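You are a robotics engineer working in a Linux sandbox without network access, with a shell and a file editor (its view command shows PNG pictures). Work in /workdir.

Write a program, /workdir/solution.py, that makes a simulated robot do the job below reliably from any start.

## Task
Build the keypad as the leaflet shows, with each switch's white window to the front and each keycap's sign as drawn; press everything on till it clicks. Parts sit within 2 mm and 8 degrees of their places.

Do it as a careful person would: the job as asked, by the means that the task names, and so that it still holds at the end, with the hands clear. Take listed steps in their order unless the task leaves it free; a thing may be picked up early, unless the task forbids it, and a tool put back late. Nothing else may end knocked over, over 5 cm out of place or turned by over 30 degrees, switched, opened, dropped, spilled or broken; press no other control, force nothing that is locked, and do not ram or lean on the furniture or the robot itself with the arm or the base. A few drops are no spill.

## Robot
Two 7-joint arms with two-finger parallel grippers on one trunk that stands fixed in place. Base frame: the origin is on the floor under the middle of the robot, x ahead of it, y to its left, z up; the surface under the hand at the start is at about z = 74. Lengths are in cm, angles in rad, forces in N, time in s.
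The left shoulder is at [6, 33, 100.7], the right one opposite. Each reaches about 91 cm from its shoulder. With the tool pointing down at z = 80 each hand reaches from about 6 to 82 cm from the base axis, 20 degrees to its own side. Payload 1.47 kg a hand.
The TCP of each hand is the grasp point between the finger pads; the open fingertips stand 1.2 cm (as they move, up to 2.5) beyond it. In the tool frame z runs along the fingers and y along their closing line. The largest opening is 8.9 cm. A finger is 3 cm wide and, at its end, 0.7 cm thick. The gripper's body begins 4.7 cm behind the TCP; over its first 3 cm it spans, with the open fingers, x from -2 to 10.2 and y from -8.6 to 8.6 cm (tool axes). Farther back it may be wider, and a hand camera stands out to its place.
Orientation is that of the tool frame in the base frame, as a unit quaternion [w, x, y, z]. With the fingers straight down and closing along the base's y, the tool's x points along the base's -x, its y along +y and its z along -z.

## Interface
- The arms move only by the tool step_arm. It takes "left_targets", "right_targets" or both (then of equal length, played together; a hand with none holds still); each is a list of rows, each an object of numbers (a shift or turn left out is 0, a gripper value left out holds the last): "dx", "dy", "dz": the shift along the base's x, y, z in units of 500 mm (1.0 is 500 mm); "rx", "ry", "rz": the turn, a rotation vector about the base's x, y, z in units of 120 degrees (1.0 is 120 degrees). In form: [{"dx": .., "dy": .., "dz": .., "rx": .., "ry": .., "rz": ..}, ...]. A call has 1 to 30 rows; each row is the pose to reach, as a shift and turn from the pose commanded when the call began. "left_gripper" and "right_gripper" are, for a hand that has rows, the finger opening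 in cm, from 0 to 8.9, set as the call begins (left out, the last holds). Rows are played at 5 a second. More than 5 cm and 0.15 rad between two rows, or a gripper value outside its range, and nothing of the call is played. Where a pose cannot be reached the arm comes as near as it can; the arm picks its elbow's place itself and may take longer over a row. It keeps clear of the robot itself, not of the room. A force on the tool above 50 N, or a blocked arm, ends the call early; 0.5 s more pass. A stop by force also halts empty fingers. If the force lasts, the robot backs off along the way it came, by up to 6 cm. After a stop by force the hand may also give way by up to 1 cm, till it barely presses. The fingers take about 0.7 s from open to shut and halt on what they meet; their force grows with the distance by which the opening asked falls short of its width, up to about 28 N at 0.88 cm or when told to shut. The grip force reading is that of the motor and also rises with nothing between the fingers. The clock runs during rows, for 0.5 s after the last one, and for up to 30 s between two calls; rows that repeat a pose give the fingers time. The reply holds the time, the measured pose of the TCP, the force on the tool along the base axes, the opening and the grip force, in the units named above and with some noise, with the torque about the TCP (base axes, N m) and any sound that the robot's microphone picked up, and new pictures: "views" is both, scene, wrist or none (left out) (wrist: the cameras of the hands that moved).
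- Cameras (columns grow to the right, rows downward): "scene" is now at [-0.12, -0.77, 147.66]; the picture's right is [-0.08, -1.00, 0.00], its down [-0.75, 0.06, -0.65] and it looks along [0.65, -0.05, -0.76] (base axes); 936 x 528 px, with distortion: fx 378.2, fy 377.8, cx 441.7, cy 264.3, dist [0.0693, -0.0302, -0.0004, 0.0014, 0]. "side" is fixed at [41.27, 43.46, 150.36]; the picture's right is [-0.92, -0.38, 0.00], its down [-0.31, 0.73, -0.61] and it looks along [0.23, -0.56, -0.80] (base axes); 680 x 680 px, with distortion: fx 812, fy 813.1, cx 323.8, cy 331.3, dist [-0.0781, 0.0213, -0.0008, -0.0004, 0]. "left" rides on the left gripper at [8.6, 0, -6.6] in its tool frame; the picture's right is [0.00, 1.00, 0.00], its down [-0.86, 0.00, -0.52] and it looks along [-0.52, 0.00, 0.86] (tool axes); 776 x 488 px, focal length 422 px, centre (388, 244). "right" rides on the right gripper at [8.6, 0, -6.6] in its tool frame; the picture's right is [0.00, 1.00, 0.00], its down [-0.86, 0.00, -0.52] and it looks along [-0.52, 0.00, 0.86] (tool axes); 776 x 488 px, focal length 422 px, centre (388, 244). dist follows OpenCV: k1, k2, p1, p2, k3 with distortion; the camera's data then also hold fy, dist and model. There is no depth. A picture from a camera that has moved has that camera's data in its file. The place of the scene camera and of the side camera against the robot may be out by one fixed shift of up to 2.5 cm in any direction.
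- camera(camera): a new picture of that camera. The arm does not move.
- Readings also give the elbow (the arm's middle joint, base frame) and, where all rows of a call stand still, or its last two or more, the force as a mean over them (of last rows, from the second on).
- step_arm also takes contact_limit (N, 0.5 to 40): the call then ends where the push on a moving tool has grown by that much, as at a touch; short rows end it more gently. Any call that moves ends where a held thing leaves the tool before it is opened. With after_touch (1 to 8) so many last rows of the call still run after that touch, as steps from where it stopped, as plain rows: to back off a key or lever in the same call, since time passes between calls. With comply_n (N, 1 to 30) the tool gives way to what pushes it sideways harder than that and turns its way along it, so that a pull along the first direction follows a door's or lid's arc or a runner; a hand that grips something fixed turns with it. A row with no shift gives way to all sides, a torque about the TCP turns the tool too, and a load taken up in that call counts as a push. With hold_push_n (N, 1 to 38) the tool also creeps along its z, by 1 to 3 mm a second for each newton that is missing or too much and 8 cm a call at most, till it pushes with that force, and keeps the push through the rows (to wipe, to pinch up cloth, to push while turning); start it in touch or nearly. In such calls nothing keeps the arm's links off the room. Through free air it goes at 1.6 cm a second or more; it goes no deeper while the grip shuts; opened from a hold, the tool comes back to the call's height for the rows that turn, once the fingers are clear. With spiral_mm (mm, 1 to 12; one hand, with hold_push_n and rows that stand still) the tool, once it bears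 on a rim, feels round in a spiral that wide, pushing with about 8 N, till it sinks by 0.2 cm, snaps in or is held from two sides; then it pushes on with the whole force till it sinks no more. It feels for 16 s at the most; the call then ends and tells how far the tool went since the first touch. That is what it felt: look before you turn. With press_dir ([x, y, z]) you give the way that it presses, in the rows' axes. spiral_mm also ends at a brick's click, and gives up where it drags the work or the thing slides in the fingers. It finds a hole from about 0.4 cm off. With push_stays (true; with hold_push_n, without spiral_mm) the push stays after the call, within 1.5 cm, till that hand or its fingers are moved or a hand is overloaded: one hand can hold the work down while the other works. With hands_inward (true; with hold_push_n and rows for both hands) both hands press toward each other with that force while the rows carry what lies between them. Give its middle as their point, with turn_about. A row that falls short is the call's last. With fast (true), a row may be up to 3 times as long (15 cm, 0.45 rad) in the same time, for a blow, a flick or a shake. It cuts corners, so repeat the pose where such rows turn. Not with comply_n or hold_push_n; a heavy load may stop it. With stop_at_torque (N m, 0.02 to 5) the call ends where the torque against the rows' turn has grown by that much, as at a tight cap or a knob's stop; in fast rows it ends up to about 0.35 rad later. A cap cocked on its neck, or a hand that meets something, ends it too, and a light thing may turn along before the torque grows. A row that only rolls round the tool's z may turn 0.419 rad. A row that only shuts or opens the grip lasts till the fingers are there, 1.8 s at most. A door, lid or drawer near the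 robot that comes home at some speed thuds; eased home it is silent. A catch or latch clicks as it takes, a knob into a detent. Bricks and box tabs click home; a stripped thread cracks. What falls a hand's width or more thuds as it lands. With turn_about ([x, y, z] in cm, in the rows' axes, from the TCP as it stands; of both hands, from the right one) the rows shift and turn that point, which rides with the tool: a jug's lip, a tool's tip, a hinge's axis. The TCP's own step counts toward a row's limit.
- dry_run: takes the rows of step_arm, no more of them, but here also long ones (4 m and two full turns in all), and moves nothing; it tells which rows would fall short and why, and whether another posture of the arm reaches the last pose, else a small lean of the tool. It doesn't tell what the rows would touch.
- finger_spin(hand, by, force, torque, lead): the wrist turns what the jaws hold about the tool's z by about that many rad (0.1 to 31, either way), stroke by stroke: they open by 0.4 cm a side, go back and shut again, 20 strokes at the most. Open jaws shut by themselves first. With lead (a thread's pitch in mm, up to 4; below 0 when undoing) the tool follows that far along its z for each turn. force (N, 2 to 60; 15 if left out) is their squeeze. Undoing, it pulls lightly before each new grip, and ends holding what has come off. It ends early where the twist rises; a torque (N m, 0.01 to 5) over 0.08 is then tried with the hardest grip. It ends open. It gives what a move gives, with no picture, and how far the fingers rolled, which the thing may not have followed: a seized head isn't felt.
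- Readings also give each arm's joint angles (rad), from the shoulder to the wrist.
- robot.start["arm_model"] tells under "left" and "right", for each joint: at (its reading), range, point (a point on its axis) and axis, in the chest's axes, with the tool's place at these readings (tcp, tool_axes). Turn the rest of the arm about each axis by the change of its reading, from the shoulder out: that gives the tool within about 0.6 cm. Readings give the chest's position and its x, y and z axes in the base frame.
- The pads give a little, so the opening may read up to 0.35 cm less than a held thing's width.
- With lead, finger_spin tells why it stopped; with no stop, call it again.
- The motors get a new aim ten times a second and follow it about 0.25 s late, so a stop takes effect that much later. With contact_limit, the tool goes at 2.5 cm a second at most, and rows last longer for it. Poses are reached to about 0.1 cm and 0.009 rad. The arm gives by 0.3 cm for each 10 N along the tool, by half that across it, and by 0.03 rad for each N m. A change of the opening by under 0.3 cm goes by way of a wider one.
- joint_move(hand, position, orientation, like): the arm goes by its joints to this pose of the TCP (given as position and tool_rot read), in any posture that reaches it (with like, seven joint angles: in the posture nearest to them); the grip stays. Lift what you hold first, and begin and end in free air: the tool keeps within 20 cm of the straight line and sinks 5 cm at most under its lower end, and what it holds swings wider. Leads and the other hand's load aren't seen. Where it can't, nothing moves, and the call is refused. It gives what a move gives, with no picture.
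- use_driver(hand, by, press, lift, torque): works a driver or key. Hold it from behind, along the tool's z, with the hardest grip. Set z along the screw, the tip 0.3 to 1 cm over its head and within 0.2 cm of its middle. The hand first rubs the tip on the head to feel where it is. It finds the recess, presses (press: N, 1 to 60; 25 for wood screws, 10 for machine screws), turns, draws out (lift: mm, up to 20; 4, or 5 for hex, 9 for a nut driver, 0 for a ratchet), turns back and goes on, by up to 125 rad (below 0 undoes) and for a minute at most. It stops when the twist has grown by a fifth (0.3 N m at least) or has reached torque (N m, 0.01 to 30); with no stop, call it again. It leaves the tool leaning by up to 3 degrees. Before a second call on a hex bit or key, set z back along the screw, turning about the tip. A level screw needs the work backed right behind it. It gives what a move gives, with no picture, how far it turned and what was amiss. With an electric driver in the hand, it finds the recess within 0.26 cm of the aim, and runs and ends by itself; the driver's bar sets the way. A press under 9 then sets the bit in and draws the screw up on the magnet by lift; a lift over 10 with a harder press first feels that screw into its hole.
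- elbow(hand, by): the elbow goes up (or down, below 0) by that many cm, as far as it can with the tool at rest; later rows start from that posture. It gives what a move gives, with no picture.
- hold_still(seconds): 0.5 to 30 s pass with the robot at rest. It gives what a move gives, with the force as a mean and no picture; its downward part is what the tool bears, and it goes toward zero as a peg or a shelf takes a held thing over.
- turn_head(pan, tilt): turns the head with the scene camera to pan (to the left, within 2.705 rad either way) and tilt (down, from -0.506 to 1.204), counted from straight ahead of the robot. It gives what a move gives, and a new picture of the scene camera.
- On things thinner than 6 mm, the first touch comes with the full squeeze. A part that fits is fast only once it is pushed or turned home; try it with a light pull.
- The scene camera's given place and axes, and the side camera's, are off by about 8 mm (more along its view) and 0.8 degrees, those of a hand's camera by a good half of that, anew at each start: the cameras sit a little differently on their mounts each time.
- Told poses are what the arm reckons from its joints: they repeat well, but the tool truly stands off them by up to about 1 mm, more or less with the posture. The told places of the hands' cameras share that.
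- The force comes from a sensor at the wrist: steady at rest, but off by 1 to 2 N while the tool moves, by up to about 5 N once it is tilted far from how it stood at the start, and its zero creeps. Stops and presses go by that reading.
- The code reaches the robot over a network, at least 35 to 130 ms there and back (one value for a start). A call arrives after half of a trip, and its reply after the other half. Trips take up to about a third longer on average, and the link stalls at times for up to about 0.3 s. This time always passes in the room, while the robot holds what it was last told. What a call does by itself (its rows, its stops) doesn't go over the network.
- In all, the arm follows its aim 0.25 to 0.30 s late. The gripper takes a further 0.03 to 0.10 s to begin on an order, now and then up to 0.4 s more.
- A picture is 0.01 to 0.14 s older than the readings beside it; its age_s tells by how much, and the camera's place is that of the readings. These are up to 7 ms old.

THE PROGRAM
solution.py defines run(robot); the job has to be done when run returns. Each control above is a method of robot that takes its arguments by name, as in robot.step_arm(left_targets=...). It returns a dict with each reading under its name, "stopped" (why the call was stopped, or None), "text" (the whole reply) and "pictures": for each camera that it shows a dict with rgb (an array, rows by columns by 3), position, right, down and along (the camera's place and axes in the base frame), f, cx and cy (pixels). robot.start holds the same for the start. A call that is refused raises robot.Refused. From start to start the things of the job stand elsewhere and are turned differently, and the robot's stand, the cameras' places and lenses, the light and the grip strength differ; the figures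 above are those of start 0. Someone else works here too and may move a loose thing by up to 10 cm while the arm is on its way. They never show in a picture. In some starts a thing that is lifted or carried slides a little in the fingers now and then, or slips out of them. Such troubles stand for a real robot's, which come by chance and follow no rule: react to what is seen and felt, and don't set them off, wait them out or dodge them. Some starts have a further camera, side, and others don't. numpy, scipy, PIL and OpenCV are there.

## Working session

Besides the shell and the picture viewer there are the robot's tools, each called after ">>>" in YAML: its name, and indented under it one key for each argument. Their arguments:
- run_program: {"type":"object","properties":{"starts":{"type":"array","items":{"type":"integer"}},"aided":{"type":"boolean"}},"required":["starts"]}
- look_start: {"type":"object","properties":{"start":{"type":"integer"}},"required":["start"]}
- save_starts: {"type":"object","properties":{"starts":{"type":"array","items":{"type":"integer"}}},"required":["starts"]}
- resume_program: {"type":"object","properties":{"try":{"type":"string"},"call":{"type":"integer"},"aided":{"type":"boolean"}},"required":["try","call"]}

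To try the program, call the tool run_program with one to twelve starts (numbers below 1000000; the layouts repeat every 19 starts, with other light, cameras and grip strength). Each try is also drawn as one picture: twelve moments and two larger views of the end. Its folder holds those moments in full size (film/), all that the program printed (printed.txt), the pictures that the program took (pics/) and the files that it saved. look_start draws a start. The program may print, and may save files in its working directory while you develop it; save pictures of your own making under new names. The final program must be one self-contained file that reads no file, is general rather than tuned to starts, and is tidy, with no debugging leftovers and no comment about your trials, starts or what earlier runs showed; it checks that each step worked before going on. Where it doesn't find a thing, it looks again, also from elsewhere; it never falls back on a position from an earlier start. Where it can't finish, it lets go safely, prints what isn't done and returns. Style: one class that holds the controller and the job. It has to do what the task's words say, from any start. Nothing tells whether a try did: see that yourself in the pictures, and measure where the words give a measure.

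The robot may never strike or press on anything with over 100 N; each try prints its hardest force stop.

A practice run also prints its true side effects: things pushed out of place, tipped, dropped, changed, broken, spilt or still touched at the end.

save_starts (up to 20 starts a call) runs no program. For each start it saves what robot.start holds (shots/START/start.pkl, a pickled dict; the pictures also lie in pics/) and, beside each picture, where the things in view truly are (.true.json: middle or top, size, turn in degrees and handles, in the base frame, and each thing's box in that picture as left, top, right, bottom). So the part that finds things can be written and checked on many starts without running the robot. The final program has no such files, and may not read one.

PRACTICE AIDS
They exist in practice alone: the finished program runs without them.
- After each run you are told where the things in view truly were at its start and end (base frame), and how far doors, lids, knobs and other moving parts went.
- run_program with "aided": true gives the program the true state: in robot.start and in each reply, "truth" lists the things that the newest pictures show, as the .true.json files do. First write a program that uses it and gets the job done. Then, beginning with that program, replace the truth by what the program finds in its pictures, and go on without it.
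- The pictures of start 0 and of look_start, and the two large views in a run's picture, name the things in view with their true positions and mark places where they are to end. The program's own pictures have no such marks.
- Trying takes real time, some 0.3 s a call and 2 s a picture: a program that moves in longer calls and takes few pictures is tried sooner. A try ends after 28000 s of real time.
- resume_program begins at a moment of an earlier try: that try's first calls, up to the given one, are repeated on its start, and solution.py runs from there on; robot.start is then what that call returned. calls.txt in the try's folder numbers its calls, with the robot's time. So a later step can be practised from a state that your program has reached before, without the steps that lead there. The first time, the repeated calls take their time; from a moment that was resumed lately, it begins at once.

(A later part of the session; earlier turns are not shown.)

```bash
cd /workdir; cat src/e_planning.py src/z_dev.py; cat build.sh ed.py replay.py
```

```text
# ---------------------------------------------------------------- room, reach and grasps
# The room is a map of heights.  Arrays of tool poses are judged all at once.

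CELL, MAP_CORNER, MAP_SIZE = 0.1, np.array([25.0, -60.0]), (750, 1200)
SHOULDER = np.array([6.0, 33.0, 100.7])
ARM_LENGTH, WRIST_BEHIND, WRIST_ASIDE = 64.9, 24.7, 7.6
LEANS = DEG * np.array([*range(-180, 180, 15), -22, -10, -5, 5, 10, 22])


def cells(points):
    index = ((points[..., :2] - MAP_CORNER) / CELL + 0.5).astype(int)
    return np.clip(index[..., 0], 0, MAP_SIZE[0] - 1), np.clip(index[..., 1], 0, MAP_SIZE[1] - 1)


def stamped(heights, things):
    """The map with these posed models on it."""
    faces = []
    for shape, pose in things:
        points = moved(pose, shape.points)
        faces += [points[slice(*shape.spans[k])] for k in np.flatnonzero(shape.normals @ pose[2, :3] > 0.1)]
    layer = np.zeros_like(heights)
    for face in sorted(faces, key=lambda face: face[:, 2].max()):
        corners = (face[:, :2] - MAP_CORNER)[:, ::-1] / CELL * 16
        cv2.fillConvexPoly(layer, corners.astype("i4"), float(face[:, 2].max()), shift=4)
    return np.maximum(heights, layer)


def widened(heights, margin):
    return cv2.dilate(heights, np.ones((2 * round(margin / CELL) + 1,) * 2, "u1"))


def obstacle_map(points, ground):
    """Heights of the clusters that stand on the ground; what is behind a tall one counts as tall."""
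    points = points[points[:, 2] > ground[cells(points)] + 1.3]
    points = points[cKDTree(points).query_ball_point(points, 0.7, return_length=True) >= 20]
    voxels = tuple(((points - points.min(0, initial=1e3)) / 1.2).astype(int).T)
    filled = np.zeros([1 + axis.max(initial=0) for axis in voxels], bool)
    filled[voxels] = True
    cluster = ndimage.label(filled, np.ones((3, 3, 3)))[0][voxels]
    points = points[np.isin(cluster, cluster[points[:, 2] < ground.min() + 12])]
    heights = np.zeros_like(ground)
    np.maximum.at(heights, cells(points), points[:, 2])
    heights = cv2.morphologyEx(widened(heights, 0.2), cv2.MORPH_CLOSE, np.ones((31, 31), "u1"))
    return np.maximum(heights, np.maximum.accumulate(heights * (heights > ground.min() + 7)))


def clearance(heights, poses, points):
    """For each pose, how high above the map the lowest of the points is."""
    world = points @ poses[:, :3, :3].transpose(0, 2, 1) + poses[:, None, :3, 3]
    return (world[..., 2] - heights[cells(world)]).min(1)


def hand_points(narrow, wide):
    """Points on the outside of a hand whose fingers move between these two openings."""
    end = [(0, 0), (0.4, 0), (0.8, 0), (1.2, 0), (1.41, 0.09), (1.5, 0.3), (1.5, 0.8), (1.5, 1.5), (1.5, 2.6)]
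    finger = [(x, y, up) for x, up in end for y in (narrow / 2, wide / 2 + 0.2, wide / 2 + 0.72)]
    finger += [(x, wide / 2 + 1.41, up) for x, up in ((0, 0.7), (0.5, 0.9), (0.75, 1.4), (0.75, 2.6))]
    finger += [(1.5, wide / 2 + 2.1, 4.1), (2, max(5.5, wide / 2 + 4.2), 7.1)]
    finger = np.array(finger) * [1, 1, -1] + tip_depth(narrow) * Z
    camera = grid([2, 5, 8, 10.7], [-2.8, 0, 2.8], [-4.7, -9])
    housing = [circle(radius, z, sides=12) for radius, z in ((4, -7.7), (5.5, -13), (6, -19), (7, -25))]
    quarters = [finger * [x, y, 1] for x, y in product((-1, 1), repeat=2)]
    return np.unique(np.vstack([*quarters, camera, *housing]), axis=0)


def posture(side, tools):
    """The reach that the arm has left, how far its wrist is wound, and the way back along it.

    The winding is the angle from the way back to the hand's camera.  It cannot pass through zero.
    """
    x, z = tools[..., :3, 0], tools[..., :3, 2]
    back = SHOULDER * [1, side, 1] - tools[..., :3, 3] + WRIST_BEHIND * z
    along = (back * z).sum(-1)
    slack = ARM_LENGTH - np.hypot(along, length(back - along[..., None] * z) - WRIST_ASIDE)
    upright = x[..., :2] + z[..., :2] * (x[..., 2] / (1.000001 - z[..., 2]))[..., None]
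    bearing = np.arctan2(back[..., 1], back[..., 0]) % (2 * np.pi)
    winding = side * (np.arctan2(upright[..., 1], upright[..., 0]) - bearing) % (2 * np.pi)
    return slack, winding, bearing


def strain(side, tools):
    """What these tool poses cost the arm; infinite where it cannot take them."""
    slack, winding, _ = posture(side, tools)
    free = np.pi - abs(winding - np.pi)
    cost = 0.15 * np.maximum(3.5 - slack, 0) ** 2 + 0.04 * winding + 2 * np.maximum(0.5 - free, 0)
    return np.where((slack > 1.2) & (free > 0.25), cost, np.inf)


def attitude(yaw, pitch):
    """The tool pointing down with its camera toward the robot, then pitched and yawed."""
    return turn(yaw * Z) @ turn((np.pi + pitch) * Y)


def route(side, corners, stride):
    """Tool poses along the corners in steps that a row may make, turning the way the wrist can."""
    def numbers(pose):
        _, winding, bearing = posture(side, pose)
        axis = np.cross(-Z, pose[:3, 2])
        swing = unit(axis) * np.arctan2(length(axis), -pose[2, 2])
        return np.r_[origin(pose), swing, bearing + side * winding - np.pi]

    steps = [numbers(corners[0])]
    for corner in corners[1:]:
        change = numbers(corner) - steps[-1]
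        count = np.ceil(max(length(change[:3]) / stride, length(change[3:]) / 0.125) - 1e-3)
        steps += list(steps[-1] + np.outer(np.arange(1, count + 1) / max(count, 1), change))
    return [shift(step[:3]) @ turn(step[3:6]) @ attitude(step[6], 0) for step in steps[1:] or steps]


def raised(tool, height):
    """The tool drawn upward so that its pads slide along what lies between them."""
    return shift(height * unit(Z - tool[2, 1] * tool[:3, 1])) @ tool


def grip(axis, width, widest, half, low, high):
    """All grasps that close along one axis of a part, on flanks of this half length and height."""
    flank = grid(np.linspace(-half, half, 13), np.linspace(low, high, 9)) @ [np.cross(axis, Z), Z]
    tools, costs = [], []
    for closing, lean in product((axis, -axis), LEANS):
        frame = np.eye(4)
        frame[:3, :3] = turn(lean * closing)[:3, :3] @ np.c_[np.cross(closing, -Z), closing, -Z]
        x, _, z = (flank @ frame[:3, :3]).T
        places = grid(x.mean() + np.arange(-1.6, 1.7, 0.2), np.arange(z.min() + 0.4, z.max() + 0.25, 0.08))
        touched = (np.clip((1.4 - abs(x - places[:, :1])) / 0.2, 0, 1)
                   * np.clip((places[:, 1:] - 0.05 - z) / 0.15, 0, 1)).mean(1)
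        for (across, tip), share in zip(places[touched > 0.3], touched[touched > 0.3]):
            tools.append(frame @ shift([across, 0, tip - tip_depth(width)]))
            costs.append(-1.2 * np.log(share) + 0.1 * abs(across - x.mean()))
    opening = widest + 0.8
    return Record(tools=np.array(tools), costs=np.array(costs), width=width, widest=widest,
                  opening=opening, points=hand_points(width, opening))


def grasp_costs(grips, pose, heights, steepest):
    """What each grasp of a part in this pose costs each arm."""
    tight, roomy = heights
    columns = []
    for one in grips:
        tools = pose @ one.tools
        lean = np.arccos(np.clip(-tools[:, 2, 2], -1, 1))
        cost = np.full((2, len(tools)), np.inf)
        live = np.flatnonzero((lean < steepest) & (abs(tools[:, 2, 1]) < 0.6))
        cost[:, live] = [strain(side, tools[live]) for side in (1, -1)]
        live = np.flatnonzero(np.isfinite(cost).any(0))
        cost[:, live] += np.where(clearance(tight, tools[live], one.points) > 0.08, 0, np.inf)
        live = np.flatnonzero(np.isfinite(cost).any(0))
        crowded = np.clip((0.2 - clearance(roomy, tools[live], one.points)) / 0.15, 0, 1)
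        cost[:, live] += 0.4 * crowded + 2.2 * lean[live] ** 2 + 0.7 * lean[live]
        columns.append(cost)
    return np.hstack(columns)


def first_leg(own_costs, sources, goals, stops):
    """The start of the cheapest way from a source to a goal, by way of up to two stops.

    Each place has the costs of all grasps there.  Returns the cost of the whole way, then the
    first leg's source, arm, grasp and end.
    """
    ends, to_go = goals + stops, np.r_[np.zeros(len(goals)), np.full(len(stops), np.inf)]
    for _ in range(3):
        onward = np.array([end.costs + rest for end, rest in zip(ends, to_go)])
        leg = onward.min(0) + own_costs
        to_go[len(goals):] = [(stop.costs + leg).min() + 2.0 for stop in stops]
    whole = np.array([source.costs + leg for source in sources])
    source, arm, grasp = np.unravel_index(np.argmin(whole), whole.shape)
    return whole.min(), sources[source], arm, grasp, ends[np.argmin(onward[:, arm, grasp])]


def kind_of(name, shape, colour, grips, seat_height, entry, push, count=1, **special):
    """A kind of part.  It first meets its seat `entry` above home, and takes up to `push` to click."""
    fields = dict(usual=[SAME], play=[0.3, 0.3, 0.06, 0.01, 0.01, 0.2], turns=[SAME],
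                  others=stable_poses(shape))
    return Record(name=name, shape=shape, colour=np.array(colour, float), grips=grips, count=count,
                  seat_height=seat_height, entry=entry, push=push, **{**fields, **special})


CAP_GRIPS = [grip(axis, 1.78, 1.8, 0.8, 0.05, 0.95) for axis in (X, Y)]
SWITCHES = kind_of("switch", SWITCH, STEM_RED,
                   [grip(X, 1.4, 1.57, 0.6, 0.08, 0.62), grip(Y, 1.36, 1.57, 0.6, 0.08, 0.62)], 0, 0.5, 14, 8)
SCREENS = kind_of("screen", SCREEN, BOARD_BLUE,
                  [grip(Y, 4.0, 4.2, 0.9, 0.05, 0.95), grip(X, 2.0, 2.2, 1.9, 0.05, 0.95)], 0, 0.7, 18,
                  usual=[lying(SCREEN, -unit(np.array([back, left, 1])))
                         for back, left in product((0, 0.48, 1), (-0.2, 0, 0.2))], play=TUMBLED)
CAPS = [kind_of(name, keycap_model(*look), look[0], CAP_GRIPS, 0.66, 0.4, 16) for name, look in KEYCAPS.items()]
KNOBS = kind_of("knob", KNOB, STEEL, [grip(X, 2.2, 2.3, 0.3, 0.1, 1.35)], 0.23, 1.05, 22, 2,
                others=[lying(KNOB, X)], play=[0.3, 0.3, 0.06, 0.01, 0.01, 1e-4],
                turns=[turn(angle * Z) for angle in np.arange(12) * 15 * DEG])
KINDS = [SWITCHES, SCREENS, *CAPS, KNOBS]


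# ---------------------------------------------------------------- development only
import pickle as _pickle, time as _time, io as _io, gzip as _gzip
DEV = Record(calls=0, t=0.0, file="log.txt", resume=None, seats=None, save=True)
_SHARED = {**{"kind%d" % k: kind for k, kind in enumerate(KINDS)}, "body": BODY, "tray": TRAY, "holder": HOLDER}


def log(*items):
    def text(item):
        if isinstance(item, np.ndarray):
            return "[" + " ".join("%.3f" % x if abs(x) < 0.1 and k > 2 else "%.2f" % x for k, x in enumerate(item.ravel())) + "]"
        return "%.2f" % item if isinstance(item, (float, np.floating)) else str(item)
    with open(DEV.file, "a") as file:
        print("%4d %6.1f" % (DEV.calls, DEV.t), *map(text, items), file=file)


class _Saver(_pickle.Pickler):
    def persistent_id(self, thing):
        return next((name for name, other in _SHARED.items() if other is thing), None)


class _Loader(_pickle.Unpickler):
    def persistent_load(self, name):
        return _SHARED[name]


def checkpoint(job):
    done = sum(seat.done for seat in job.seats)
    log("==== seat", done, "cpu", _time.process_time())
    if DEV.save:
        with _gzip.open("state%02d.pkl" % done, "wb", 1) as file:
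            state = {k: v for k, v in job.state.items() if k != "pictures"}
            _Saver(file).dump((DEV.calls, {**vars(job), "robot": None, "state": state}))
    if DEV.seats is not None and done >= DEV.seats:
        raise SystemError("stop")


class Recorder:
    def __init__(self, robot):
        self.robot, self.start, self.Refused = robot, robot.start, robot.Refused
        self.keep("start", {}, robot.start)

    def keep(self, control, arguments, reply):
        light = {**reply, "pictures": {name: {k: v for k, v in picture.items() if k != "rgb"}
                                       for name, picture in (reply.get("pictures") or {}).items()}}
        with open("rec.pkl", "ab") as file:
            _pickle.dump((DEV.calls, control, arguments, light), file)

    def __getattr__(self, control):
        def call(**arguments):
            DEV.calls += 1
            reply = getattr(self.robot, control)(**arguments)
            DEV.t = reply.get("t", DEV.t)
            self.keep(control, arguments, reply)
            for text in reply["text"].splitlines() if control != "camera" else ():
                if not text.startswith(("t:", "left_", "right_", "chest", "head pan", "left joints", "right joints")):
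                    log("      NOTE", text[:170])
            return reply
        return call


def restored(robot, path):
    job = KeypadBuilder.__new__(KeypadBuilder)
    with _gzip.open(path) as file:
        DEV.calls, job.__dict__ = _Loader(file).load()
    job.robot = robot
    return job


def run(robot):
    robot = Recorder(robot)
    job = restored(robot, DEV.resume) if DEV.resume else KeypadBuilder(robot)
    try:
        job.build()
    except SystemError:
        pass
    log("==== end", sum(seat.done for seat in job.seats), "cpu", _time.process_time())
#!/bin/sh
cd /workdir && cat src/[a-z]_*.py > sol.py
def sub(p,*pairs):
    p='/workdir/src/'+[f for f in __import__('os').listdir('/workdir/src') if f.startswith(p)][0]
    s=open(p).read()
    for a,b in zip(pairs[::2],pairs[1::2]):
        assert s.count(a)==1,(p,s.count(a),a); s=s.replace(a,b)
    open(p,'w').write(s)
def between(p,a,b,new):
    p='/workdir/src/'+[f for f in __import__('os').listdir('/workdir/src') if f.startswith(p)][0]
    s=open(p).read(); assert s.count(a)==1,(a,s.count(a)); i=s.index(a); k=s.index(b,i+1)
    open(p,'w').write(s[:i]+new+s[k:])
"""replay.py RUN [seat]: runs sol offline on the recorded replies"""
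import sys,pickle,cv2,os,glob,numpy as np
import sol
def records(run):
    R={}
    with open(run+'/rec.pkl','rb') as f:
        while True:
            try: r=pickle.load(f)
            except EOFError: return R
            R[r[0]]=r[1:]
import functools
@functools.cache
def names(run):
    files=sorted((int(os.path.basename(f).split('_')[0]),f) for f in glob.glob(run+'/pics/*.png')); first=[n for n,f in files if n==files[0][0] and len([1 for m,_ in files if m==n])>1]
    return dict(zip([n for n,r in records(run).items() if r[0]=='camera'],[f for n,f in files[len(first):]]))
def full(run,n,reply):
    return {**reply,'pictures':{c:{**p,'rgb':cv2.imread(names(run).get(n) or '%s/pics/000_%s.png'%(run,c))[:,:,::-1].copy()} for c,p in reply['pictures'].items()}}
class Fake:
    Refused=KeyError
    def __init__(s,run): s.run=run; s.R=records(run); s.start=full(run,0,s.R[0][2]) if 0 in s.R else None
    def __getattr__(s,control):
        def call(**a):
            sol.DEV.calls+=1; n=sol.DEV.calls
            if n not in s.R or s.R[n][0]!=control: raise SystemError('diverged at %d'%n)
            sol.DEV.t=s.R[n][2].get('t',sol.DEV.t)
            return full(s.run,n,s.R[n][2])
        return call
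def job(run,seat=None,out='/dev/stdout'):
    sol.DEV.file=out; sol.DEV.save=False; sol.DEV.calls=0
    f=Fake(run); return sol.KeypadBuilder(f) if seat is None else sol.restored(f,'%s/state%02d.pkl'%(run,seat))
def view(run,n,j,R=None):
    R=R or records(run); r=full(run,n,R[n][2]); name=list(r['pictures'])[0]; hand=j.hands[name=='right']
    k=n-1
    while R[k][0]=='camera': k-=1
    j.state=R[k][2]; sol.DEV.calls=n-1; j.robot=Fake.__new__(Fake); j.robot.run=run; j.robot.R=R
    return j.look(hand)
if __name__=='__main__':
    j=job(sys.argv[1],int(sys.argv[2]) if len(sys.argv)>2 and sys.argv[2]!='-' else None)
    if len(sys.argv)>3: sol.DEV.seats=int(sys.argv[3])
    try: j.build()
    except SystemError as e: print(e)
```

```bash
cd /workdir; sed -n 1,300p src/f_robot.py
```

```text
# ---------------------------------------------------------------- the robot

TABLE = 74.0
EASY_POSTURE = [0.58, 0.4, -0.3, 1.36, 0.19, 1.64, -2.87]
OPEN = 8.9


class KeypadBuilder:
    """Finds the kit, then fills the body's seats in the leaflet's order.

    A step that does not work out raises RuntimeError.  The robot then frees its hands, looks
    again and plans anew.
    """

    def __init__(self, robot):
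        self.robot, self.state, self.heard_click = robot, robot.start, False
        self.hands = [Record(name=name, side=side, held=None, parked=False, mount=np.zeros(6), gain=1)
                      for name, side in (("left", 1), ("right", -1))]
        for hand in self.hands:
            hand.camera = inverse(self.tool(hand)) @ self.camera_pose(robot.start["pictures"][hand.name])
        self.ground = np.full(MAP_SIZE, TABLE, "f4")
        self.obstacles = np.zeros(MAP_SIZE, "f4")
        self.body = self.tray = None
        self.fixtures, self.parts, self.failed_tools = [], [], []
        order = [(SWITCHES, place) for place in HOLES] + [(SCREENS, SCREEN_PLACE)]
        order += [(CAPS[k], HOLES[k]) for k in (3, 2, 1, 0, 7, 6, 5, 4)] + [(KNOBS, place) for place in SHAFTS]
        self.seats = [Record(kind=kind, own=shift([*place, kind.seat_height]), done=False)
                      for kind, place in order]

    # ------------------------------------------------------------ moving

    def call(self, control, **arguments):
        try:
            self.state = getattr(self.robot, control)(**arguments)
        except self.robot.Refused as refusal:
            raise RuntimeError(f"{control} was refused: {refusal}") from refusal
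        self.heard_click |= any(line.startswith("heard") and ("snap" in line or "click" in line)
                                for line in self.state["text"].splitlines())

    def tool(self, hand):
        w, *vector = self.state[hand.name + "_tool_rot"]
        return shift(self.state[hand.name + "_position"]) @ turn(Rotation.from_quat([*vector, w]).as_rotvec())

    def force(self, hand):
        return np.array(self.state[hand.name + "_force"])

    def width(self, hand):
        return self.state[hand.name + "_gripper_width"]

    def play(self, hand, poses, opening=None, **options):
        """Moves through the poses; returns whether the hand got through them without a stop."""
        if opening is not None:
            options[hand.name + "_gripper"] = float(opening)
        for k in range(0, len(poses), 22):
            start = self.tool(hand)
            steps = [difference(start, pose) / np.repeat([50, 120 * DEG], 3) for pose in poses[k:k + 22]]
            rows = [dict(zip(("dx", "dy", "dz", "rx", "ry", "rz"), step.tolist())) for step in steps]
            self.call("step_arm", **{hand.name + "_targets": rows}, **options)
            if hand.held and self.width(hand) < hand.held.grip.width - 0.5:
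                self.forget(hand.held.part)
                hand.held = None
                raise RuntimeError("the part slipped out of the fingers")
            if self.state["stopped"] or "out of reach" in self.state["text"]:
                return False
        return True

    def go(self, hand, goal, stride, **options):
        return self.play(hand, route(hand.side, [self.tool(hand), goal], stride), **options)

    def set_fingers(self, hand, opening):
        self.play(hand, [self.tool(hand)], opening)

    def travel(self, hand, goal, opening=None):
        """Goes to a pose by the way that needs the least lift over the room."""
        start, width = self.tool(hand), self.width(hand)
        points = hand_points(*sorted([width, opening or width]))
        if hand.held:
            points = np.vstack([points, moved(hand.held.pose, hand.held.part.kind.shape.points)])
        heights, ways = widened(self.heights(hand.held and hand.held.part), 0.6), []
        stride = 3.0 if hand.held else 4.5
        aside = (origin(start) + origin(goal)) / 2 - 9 * X
        for detour, vias in ((0, []), (2, [placed(start, origin(goal))]), (2, [placed(goal, origin(start))]),
                             (4, [placed(start, aside), placed(goal, aside)])):
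            path = np.array([start, *route(hand.side, [start, *vias, goal], 1.0)])
            level = max((path[:, 2, 3] - clearance(heights, path, points)).max() + 0.9, path[:, 2, 3].min())
            corners = [shift(max(level - pose[2, 3], 0) * Z) @ pose for pose in (start, *vias, goal)]
            path = route(hand.side, [start, *corners, goal], stride)
            ways.append((level + detour + 50 * max(0.3 - posture(hand.side, np.array(path))[0].min(), 0), path))
        path = min(ways, key=first)[1]
        hand.parked = False
        arrived = self.play(hand, path + [goal], opening)
        if not arrived or length(difference(self.tool(hand), goal) * np.repeat([1, 10], 3)) > 0.8:
            raise RuntimeError(f"the {hand.name} hand did not get where it was sent")

    def park(self, hand):
        if not hand.parked:
            self.travel(hand, shift([42, 33 * hand.side, TABLE + 29]) @ attitude(0.6 * hand.side, 0))
            hand.parked = True

    def make_room_for(self, hand):
        self.park(self.hands[hand.side > 0])

    def unwind(self, hand, pose):
        """Goes to a high pose by the joints, so that elbow and wrist are in an easy posture."""
        *vector, w = Rotation.from_matrix(pose[:3, :3]).as_quat().tolist()
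        self.call("joint_move", hand=hand.name, position=origin(pose).tolist(), orientation=[w, *vector],
                  like=EASY_POSTURE)

    # ------------------------------------------------------------ seeing

    @staticmethod
    def camera_pose(picture):
        axes = np.column_stack([picture[name] for name in ("right", "down", "along")])
        return shift(picture["position"]) @ turn(Rotation.from_matrix(axes).as_rotvec())

    def look(self, hand):
        picture = self.robot.camera(camera=hand.name)["pictures"][hand.name]
        told = self.camera_pose(picture)
        view = Record(hand=hand, raw=picture["rgb"], f=picture["f"], told=told, width=self.width(hand),
                      centre=np.array([picture["cx"], picture["cy"]]) - 0.5, tool=told @ inverse(hand.camera))
        return self.corrected(view)

    @staticmethod
    def corrected(view):
        """The view with its camera's mounting error and colour cast taken out."""
        view.pose, view.rgb = view.told @ nudged(SAME, view.hand.mount), view.raw.astype("f4") * view.hand.gain
        view.hidden = cover(view, [(shape, view.tool @ pose) for pose in finger_poses(view.width)
                                   for shape in (FINGER, KNUCKLE)])
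        return view

    def look_at(self, hand, target, distance, winding):
        """Looks at a point from a free pose near that distance and winding of the wrist."""
        bearing = posture(hand.side, shift(target) @ attitude(0, 0))[2] - np.pi
        options = grid(np.arange(-6, 7) * 0.25, np.arange(-30, 21, 10) * DEG, [1, 1.2, 1.5])
        tools = []
        for aside, pitch, scale in options:
            tool = attitude(bearing + hand.side * (winding + aside), pitch)
            tools.append(shift(target - moved(tool @ hand.camera, distance * scale * Z)) @ tool)
        tools = np.array(tools)
        cost = strain(hand.side, tools) + abs(options - [0, 10 * DEG, 1]) @ [1, 1.5, 2]
        cost[clearance(widened(self.heights(), 1.5), tools, hand_points(0, OPEN)) < 4] = np.inf
        if not np.isfinite(cost.min()):
            raise RuntimeError("there is no free place to look from")
        self.travel(hand, tools[np.argmin(cost)], None if hand.held else OPEN)
        return self.look(hand)

    def things(self, parts):
        """The posed models of the fixtures and these parts."""
        return ([(fixture.shape, fixture.pose) for fixture in self.fixtures]
                + [(part.kind.shape, part.pose) for part in parts])

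    def heights(self, without=None):
        others = [part for part in self.parts if part is not without]
        return stamped(np.maximum(self.ground, self.obstacles), self.things(others))

    def floor(self):
        """The heights of everything that a part may lie on."""
        return stamped(self.ground, self.things([]))

    def lying_parts(self):
        return [part for part in self.parts if not any(hand.held and hand.held.part is part for hand in self.hands)]

    def riders(self, fixture):
        """The parts that sit on a fixture."""
        half = fixture.shape.points.max(0)[:2]
        return [part for part in self.lying_parts()
                if (abs(origin(inverse(fixture.pose) @ part.pose)[:2]) < half).all()]

    def follow(self, fixture, view, radius=0):
        """Measures a fixture's pose anew, if need be searching that far round; its parts go with it."""
        riders = self.riders(fixture)
        things = [(fixture.shape, SAME)] + [(part.kind.shape, inverse(fixture.pose) @ part.pose) for part in riders]
        sigmas = [0.5, 0.5, 0.1, 0.002, 0.002, 0.05]
        pose, share = fit([view], things, fixture.pose, sigmas, (16, 6, 3, 2))
        if share < 0.55 and radius:
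            seeds = [nudged(fixture.pose, np.r_[0, 0, 0, angle * Z]) for angle in np.arange(-9, 10) * 5 * DEG]
            pose = recognise(view, things, seeds, radius, sigmas)[1]
            pose, share = fit([view], things, pose, sigmas)
        log("   follow", "body" if fixture is self.body else "tray", difference(fixture.pose, pose), share)  #D
        if share < 0.45:
            return False
        pose = shift(origin(pose)) @ turn(difference(SAME, pose)[5] * Z)
        for part in riders:
            part.pose = pose @ inverse(fixture.pose) @ part.pose
        fixture.pose = pose
        return True

    def survey(self):
        """Calibrates the hand cameras on the body and maps the bench."""
        for ahead in (48, 40, 56):
            views = [view for hand in self.hands for view in self.sweep(hand, ahead)]
            downward = views[0:2] + views[4:6]
            score, body = self.find_fixture(BODY, downward, [ahead + 12, 0, TABLE + MAT_HEIGHT + BODY_HEIGHT])
            log("body", score, difference(SAME, body))  #D
            if score > 0.55:
                break
        else:
            raise RuntimeError("the keypad's body is not to be seen")
        self.body = Record(shape=BODY, pose=body)
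        self.fixtures, measured = [self.body], []
        for hand in self.hands:
            self.make_room_for(hand)
            own = [view for view in downward if view.hand is hand]
            own += [self.look_at(hand, origin(body), 21, winding) for winding in (0.5, 2.0)]
            hand.mount, pose, shares = calibrate(own, hand.mount, body)
            log("calibrated", hand.name, hand.mount, difference(SAME, pose), shares)  #D
            measured.append(difference(SAME, pose) * [1, 1, 1, 0, 0, 1])
            views += own[2:]
        self.body.pose = nudged(SAME, np.mean(measured, axis=0))
        views = [self.corrected(view) for view in views]
        mat = self.body.pose[2, 3] - BODY_HEIGHT
        self.ground = stamped(np.full(MAP_SIZE, mat - MAT_HEIGHT, "f4"), [find_mat(downward, self.body.pose)])
        for shape, height in ((TRAY, TRAY_HEIGHT), (HOLDER, 0.95)):
            score, pose = self.find_fixture(shape, downward, [*origin(self.body.pose)[:2], mat + height])
            log("fixture", score, difference(SAME, pose))  #D
            if score > 0.55:
                self.fixtures.append(Record(shape=shape, pose=pose))
        self.tray = next((fixture for fixture in self.fixtures if fixture.shape is TRAY), None)
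        self.map_obstacles(views[:8])
        self.notice(downward, thorough=False)
        self.notice(views, thorough=True)
        self.map_obstacles(views[:8])

    def map_obstacles(self, views):
        """Maps from stereo pairs whatever is not part of the kit."""
        views = [masked(view, self.things(self.parts)) for view in views]
        self.obstacles = obstacle_map(np.vstack(list(map(stereo, views[::2], views[1::2]))), self.floor())

    def sweep(self, hand, ahead):
        """Two stereo pairs from high up: one looking down, one looking ahead."""
        views = []
        for aside, pitch in ((12, 12), (19, 12), (17, -22), (11, -22)):
            tool = attitude(0.1 * hand.side, pitch * DEG)
            tool = shift([ahead, aside * hand.side, TABLE + 36] - origin(tool @ hand.camera)) @ tool
            if views:
                self.travel(hand, tool, OPEN)
            else:
                self.unwind(hand, tool)
                self.play(hand, [tool], OPEN)
            views.append(self.look(hand))
        hand.mount = np.zeros(6)
        hand.gain = white_balance(np.vstack([view.raw for view in views[:2]]))
        hand.mount = mount_from_fingers(self.corrected(views[0]))
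        return [self.corrected(view) for view in views]

    @staticmethod
    def find_fixture(shape, views, near):
        seeds = turned_about([SAME], near, 48)
        score, pose = max((recognise(view, [(shape, SAME)], seeds, 30, [0.5, 0.5, 0.3, 0.003, 0.003, 0.1])
                           for view in views), key=first)
        return score, shift(origin(pose)) @ turn(difference(SAME, pose)[5] * Z)

    def notice(self, views, thorough):
        """Searches the views for the parts that are not known yet."""
        floor, room = self.floor(), self.heights()
        levels = np.arange(floor.max(), floor.min() - 0.1, -0.1)
        for kinds in (KINDS[:-1], [KNOBS]):
            kinds, found = [kind for kind in kinds if self.missing(kind)], []
            for view in views if kinds else ():
                view = masked(view, [(part.kind.shape, part.pose) for part in self.lying_parts()])
                top = overhead(view, np.array([*view.pose[:2, 3] + 10 * view.pose[:2, 2], levels[-1] + 1.7]), 42, 5)
                for kind in kinds:
                    count = self.missing(kind) + 3
                    spots = blobs(top, kind.colour, 1.5 if kind is SWITCHES else 3, count)
                    if kind is KNOBS:
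                        spots = np.vstack([discs(top, 5.5, count + 3), spots])
                    for spot in spots:
                        ray = np.array([on_level(top, spot, level + 0.9) for level in levels]) - 0.9 * Z
                        at = ray[np.argmax(ray[:, 2] - 0.1 <= floor[cells(ray)])]
                        at[2] = floor[cells(at)]
                        sight = np.linspace(at + 4 * Z, origin(view.pose), 60)
                        if (sight[:, 2] > room[cells(sight)]).all():
                            found.append((*identify(view, kind, at, 0.9, thorough or kind is SCREENS), kind))
            for score, pose, kind in sorted(found, key=first, reverse=True):
                if score > 0.58 and self.missing(kind) and self.is_vacant(moved(pose, kind.shape.middle)):
                    log("   noticed", kind.name, score, difference(SAME, pose))  #D
                    self.parts.append(Record(kind=kind, pose=pose, seated=False))
                    patch = widened(stamped(np.zeros_like(floor), [(kind.shape, pose)]), 1.3)
                    self.obstacles[self.obstacles < patch + 1.5] = 0

    def forget(self, part):
        self.parts = [other for other in self.parts if other is not part]

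    def missing(self, kind):
        return kind.count - sum(part.kind is kind for part in self.parts)

    def is_vacant(self, point):
        return all(length(moved(part.pose, part.kind.shape.middle) - point) > 1.3 for part in self.lying_parts())

    def review(self, target, winding=0.6):
        """Looks at a place, and brings all that is known about it up to date."""
        hand = next((hand for hand in self.hands if hand.held), self.hands[int(target[1] < 0)])
        self.make_room_for(hand)
        view = self.look_at(hand, target, 27, winding)
        if hand.held:
            view = masked(view, [(hand.held.part.kind.shape, view.tool @ hand.held.pose)])
        for fixture in self.fixtures:
            if in_view(view, origin(fixture.pose)):
```

```bash
cd /workdir; sed -n 300,600p src/f_robot.py
```

```text
            if in_view(view, origin(fixture.pose)):
                self.follow(fixture, view, 13)
        floor = self.floor()
        for part in self.lying_parts():
            if not part.seated and in_view(view, origin(part.pose)):
                score, pose = self.check(part, view, floor)
                if score > 0.5:
                    part.pose = pose
                else:
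                    log("   gone", part.kind.name, score, origin(part.pose))  #D
                    self.forget(part)
        self.notice([view], thorough=True)

    @staticmethod
    def check(part, view, floor):
        at = moved(part.pose, part.kind.shape.middle)
        at[2] = floor[cells(at)]
        return identify(view, part.kind, at, 1.0, True, [part.pose])

    def search_for(self, kind):
        """Looks over the bench from several sides until all parts of a kind are known."""
        places = [(0, 0), (-3, -14), (-3, 14), (-14, 0), (10, 0), (8, -22), (8, 22), (-14, -22), (-14, 22)]
        for winding, place in product((0.6, 2.0), places):
            if not self.missing(kind):
                return
            with suppress(RuntimeError):
                self.review(origin(self.body.pose) + [*place, -BODY_HEIGHT], winding)

    # ------------------------------------------------------------ planning

    def plan(self, seat):
        """The next leg toward filling a seat: a part, a hand, a grasp and where to put the part."""
        kind = seat.kind
        parts = [part for part in self.parts if part.kind is kind and not part.seated]
        if not parts:
            raise RuntimeError(f"no {kind.name} is to be seen")
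        upright = all(tilt(part.pose) < 0.2 for part in parts)
        steepest = (32 if upright else 64) * DEG
        own_costs = np.concatenate([one.costs for one in kind.grips])
        tools = np.vstack([one.tools for one in kind.grips])
        grips = [one for one in kind.grips for _ in one.costs]

        def judged(places, without):
            heights = self.heights(without)
            heights = widened(heights, 0.1), widened(heights, 0.3)
            for place in places:
                place.costs = grasp_costs(kind.grips, place.pose, heights, steepest)
                place.costs += self.bad_experience(place.pose @ tools)
            return places

        alone = parts[0] if len(parts) == 1 else None
        sources = [source for part in parts for source in judged(
            [Record(part=part, turn=spin, pose=part.pose @ spin) for spin in kind.turns], part)]
        goals = judged([self.place_on(self.body, seat.own @ spin) for spin in kind.turns], alone)
        cost, source, arm, grasp, end = first_leg(own_costs, sources, goals, [])
        if cost > 3.5:
            stops = judged(self.resting_places(kind, alone, upright), alone)
            cost, source, arm, grasp, end = first_leg(own_costs, sources, goals, stops)
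        if not np.isfinite(cost):
            raise RuntimeError(f"no hand can take the {kind.name} to its seat")
        log("plan", kind.name, self.hands[arm].name, "cost", cost, "from", origin(source.pose), "to", origin(end.pose),  #D
            "grasp", origin(tools[grasp]), "lean", tilt(tools[grasp] @ turn(np.pi * X)) / DEG, "own", own_costs[grasp])  #D
        end = self.place_on(end.base, end.own @ inverse(source.turn))
        return Record(part=source.part, hand=self.hands[arm], grip=grips[grasp],
                      grasp=source.turn @ tools[grasp], end=end)

    def bad_experience(self, tools):
        """A cost for each arm on tool poses like those that did not work."""
        costs = np.zeros((2, len(tools)))
        for hand, failed in self.failed_tools:
            apart = length((tools - failed)[:, :3].reshape(-1, 12) * ([3, 3, 3, 0.7] * 3))
            costs[int(hand.side < 0)] += 2 * np.exp(-apart ** 2)
        return costs

    @staticmethod
    def place_on(base, own):
        return Record(base=base, own=own, pose=base.pose @ own if base else own)

    def resting_places(self, kind, without, upright):
        """Where a part can be put down between two grasps: in the tray, or on the free mat."""
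        places, poses = [], [] if upright else kind.others
        if kind is SWITCHES and self.tray:
            for pocket in POCKETS:
                at = moved(self.tray.pose, [*pocket, 0])
                if self.is_vacant(at):
                    places += [self.place_on(self.tray, own) for own in turned_about([SAME], [*pocket, 0], 4)]
            poses = [pose for pose in poses if abs(pose[2, 2]) < 0.5 and abs(pose[2, :2]).min() < 0.1]
        elif upright:
            poses = [SAME]
        mat = np.median(self.ground[self.ground > self.ground.min()])
        uneven = abs(self.heights(without) - mat) > 0.05
        room = ndimage.distance_transform_edt(~uneven[::3, ::3]) * 3 * CELL
        spots = MAP_CORNER + grid(*map(np.arange, room.shape)) * 3 * CELL
        reach = np.maximum(*[length(spots - SHOULDER[:2] * [1, side]) for side in (1, -1)])
        spot = spots[np.argmin(np.maximum(reach - 66, 0) - 3 * np.minimum(room.ravel(), 4.5) + 0.01 * reach)]
        return places + [self.place_on(None, pose) for pose in turned_about(poses, [*spot, mat], 4)]

    # ------------------------------------------------------------ handling

    def settle_at(self, hand, goal):
        """Feels its way down to a pose and makes up for what the arm fell short by."""
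        self.go(hand, goal, 0.5, contact_limit=4)
        for _ in range(2):
            off = difference(self.tool(hand), goal)
            log("      settle", -off)  #D
            if self.state["stopped"] or abs(off[:3]).max() < 0.08:
                break
            self.play(hand, [nudged(self.tool(hand), 0.7 * off)], contact_limit=4)
        return self.tool(hand)[2, 3] < goal[2, 3] + 0.18

    def take(self, leg):
        """Picks up the leg's part; returns False if it lies otherwise than planned."""
        hand, part = leg.hand, leg.part
        self.make_room_for(hand)
        self.travel(hand, raised(part.pose @ leg.grasp, 3.0), leg.grip.opening)
        view, planned = self.look(hand), part.pose
        if self.tray and any(rider is part for rider in self.riders(self.tray)):
            self.follow(self.tray, view)
        score, pose = self.check(part, view, self.floor())
        change = difference(planned, pose)
        log("   seen", score, change)  #D
        if score < 0.55:
            raise RuntimeError(f"the {part.kind.name} is not where it was")
        part.pose = pose
        if length(change[:3]) > 0.35 or length(change[3:]) > 7 * DEG:
            return False
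        tool = pose @ leg.grasp
        self.go(hand, raised(tool, 1.6), 1.5)
        if not self.settle_at(hand, tool):
            raise RuntimeError(f"a finger met something beside the {part.kind.name}")
        held = inverse(self.tool(hand)) @ pose
        self.set_fingers(hand, 0)
        log("   gripped", self.width(hand), self.force(hand), difference(tool, self.tool(hand)))  #D
        if not leg.grip.width - 0.2 < self.width(hand) < leg.grip.widest + 0.1:
            self.set_fingers(hand, leg.grip.opening)
            raise RuntimeError(f"the fingers did not close properly on the {part.kind.name}")
        held[1, 3] = inverse(leg.grasp)[1, 3]
        hand.held = Record(part=part, pose=held, grip=leg.grip)
        self.go(hand, shift(2.4 * Z) @ self.tool(hand), 0.8)
        return True

    def aim(self, hand, place):
        """Hovers over a place and measures the part in the fingers against it; returns the tool's goal."""
        held, kind = hand.held, hand.held.part.kind
        hover = shift((kind.entry + 0.9) * Z)
        for _ in range(4):
            goal = self.place_on(place.base, place.own).pose @ inverse(held.pose)
            if length(difference(self.tool(hand), hover @ goal)[:3]) > 1.5:
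                self.travel(hand, hover @ goal)
            else:
                self.go(hand, hover @ goal, 0.8)
            view = self.look(hand)
            pose, share = fit([view], [(kind.shape, SAME)], view.tool @ held.pose,
                              [0.12, 0.1, 0.12, 0.02, 0.08, 0.02], (20, 8, 3, 2), view.tool)
            log("   in hand", share, difference(held.pose, inverse(view.tool) @ pose), "w", self.width(hand))  #D
            if share < 0.35:
                raise RuntimeError(f"the {kind.name} does not sit in the fingers as it should")
            held.pose = inverse(view.tool) @ pose
            if place.base and not self.follow(place.base, masked(view, [(kind.shape, pose)])):
                raise RuntimeError("the place for the part is not where it was")
            goal = self.place_on(place.base, place.own).pose @ inverse(held.pose)
            off = difference(hover @ goal, view.tool)
            if length(off[:2]) < 0.35 and length(off[3:]) < 3 * DEG:
                break
        return goal

    def press(self, hand, goal, clicks):
        """Lowers the held part to its goal, then gives way sideways while it pushes.

        Returns how far above the goal the tool ended.
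        """
        kind, rest = hand.held.part.kind, self.force(hand)
        self.heard_click = False
        for height in (kind.entry + 0.4, kind.entry + 0.15):
            self.go(hand, shift(height * Z) @ goal, 0.5)
            log("      lower", difference(goal, self.tool(hand)), self.force(hand) - rest)  #D
        for count in range(25):
            tool, force = self.tool(hand), self.force(hand) - rest
            above = tool[2, 3] - goal[2, 3]
            on_rim = above > kind.entry - 0.1 and force[2] > 7
            if self.heard_click or on_rim or force[2] > (kind.push if clicks else 2.5) or above < -0.7:
                break
            if length(force) < 1.2 and above > kind.entry - 0.1:
                self.play(hand, [shift((above - 0.25) * Z) @ goal])
            else:
                inward = unit(SHOULDER[:2] * [1, hand.side] - tool[:2, 3]) * 0.08 * (force[2] > 1.5)
                self.play(hand, [shift([*(0.05 * force[:2] + inward), -0.25]) @ tool])
            log("      press", difference(goal, self.tool(hand)), self.force(hand) - rest, "CLICK" * self.heard_click)  #D
        return self.tool(hand)[2, 3] - goal[2, 3]

    def put(self, hand, place):
        """Sets the held part in its place and lets go; on the body it must click."""
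        part, clicks = hand.held.part, place.base is self.body
        for _ in range(4):
            goal = self.aim(hand, place)
            above = self.press(hand, goal, clicks)
            if self.heard_click or (not clicks and above < 0.3):
                break
            self.go(hand, shift((part.kind.entry + 0.9) * Z) @ goal, 0.5)
        else:
            raise RuntimeError(f"the {part.kind.name} would not go in")
        part.pose, part.seated = self.place_on(place.base, place.own).pose, clicks
        self.let_go(hand)
        if clicks:  #D
            view = self.look(hand)  #D
            self.follow(self.body, view)  #D
            pose, share = fit([masked(view, [(o.kind.shape, o.pose) for o in self.parts if o is not part and o.kind is not SWITCHES and length(origin(o.pose) - origin(view.pose)) < length(origin(part.pose) - origin(view.pose))])], [(part.kind.shape, SAME)], part.pose, [0.03, 0.03, 0.4, 0.02, 0.02, 0.1], (12, 5, 3, 2))  #D
            log("   seated", part.kind.name, share, difference(part.pose, pose))  #D

    def let_go(self, hand):
        opening, hand.held = hand.held.grip.opening, None
        tool = self.tool(hand)
        self.play(hand, [shift(0.06 * np.clip(self.force(hand), -15, 15) + 0.2 * Z) @ tool] * 2, opening - 0.1)
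        log("      let go", difference(tool, self.tool(hand)), self.force(hand), self.width(hand))  #D
        self.go(hand, raised(self.tool(hand), 3.0), 1.0)

    def set_down(self, hand):
        """Puts the held part in the best place that its present grasp allows."""
        held = hand.held
        kind = held.part.kind
        heights = widened(self.heights(held.part), 0.1)
        places = self.resting_places(kind, held.part, True) + self.resting_places(kind, held.part, False)
        tools = np.array([place.pose for place in places]) @ inverse(held.pose)
        cost = strain(hand.side, tools) + 3 * (1 + tools[:, 2, 2])
        cost += 10 * np.maximum(-clearance(heights, tools, held.grip.points), 0)
        self.put(hand, places[np.argmin(cost)])

    # ------------------------------------------------------------ the job

    def fill(self, seat):
        for _ in range(14):
            leg = None
            try:
                if not any(part.kind is seat.kind and not part.seated for part in self.parts):
                    self.search_for(seat.kind)
                leg = self.plan(seat)
                if self.take(leg):
                    self.put(leg.hand, leg.end)
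                if leg.part.seated:
                    return True
            except RuntimeError as trouble:
                print(f"{trouble}; looking again")
                log("TROUBLE", trouble)  #D
                with suppress(RuntimeError):
                    self.recover(leg)
        return False

    def recover(self, leg):
        if leg is None:
            self.parts = [part for part in self.parts if part.seated]
            self.survey()
            return
        hand = leg.hand
        self.go(hand, shift(2.5 * Z) @ self.tool(hand), 1.0)
        self.review(origin(self.tool(hand)) * [1, 1, 0] + (TABLE + 1) * Z)
        if hand.held:
            self.set_down(hand)

    def build(self):
        try:
            if self.body is None:  #D
                pass  #D
            self.survey() if self.body is None else None
            for seat in self.seats:
                if seat.done:  #D
                    continue  #D
                checkpoint(self)  #D
                seat.done = self.fill(seat)
                if not seat.done:
                    break
        except RuntimeError as trouble:
            print(trouble)
        for hand in self.hands:
            with suppress(RuntimeError):
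                if hand.held:
                    self.set_down(hand)
                self.park(hand)
        left = [seat.kind.name for seat in self.seats if not seat.done]
        print("Not fitted: " + ", ".join(left) if left else "The keypad is built.")


def run(robot):
    KeypadBuilder(robot).build()
```

```bash
cd /workdir; ./build.sh; cp sol.py solution.py; python -c "import sol"
```

```text
(no output)
```

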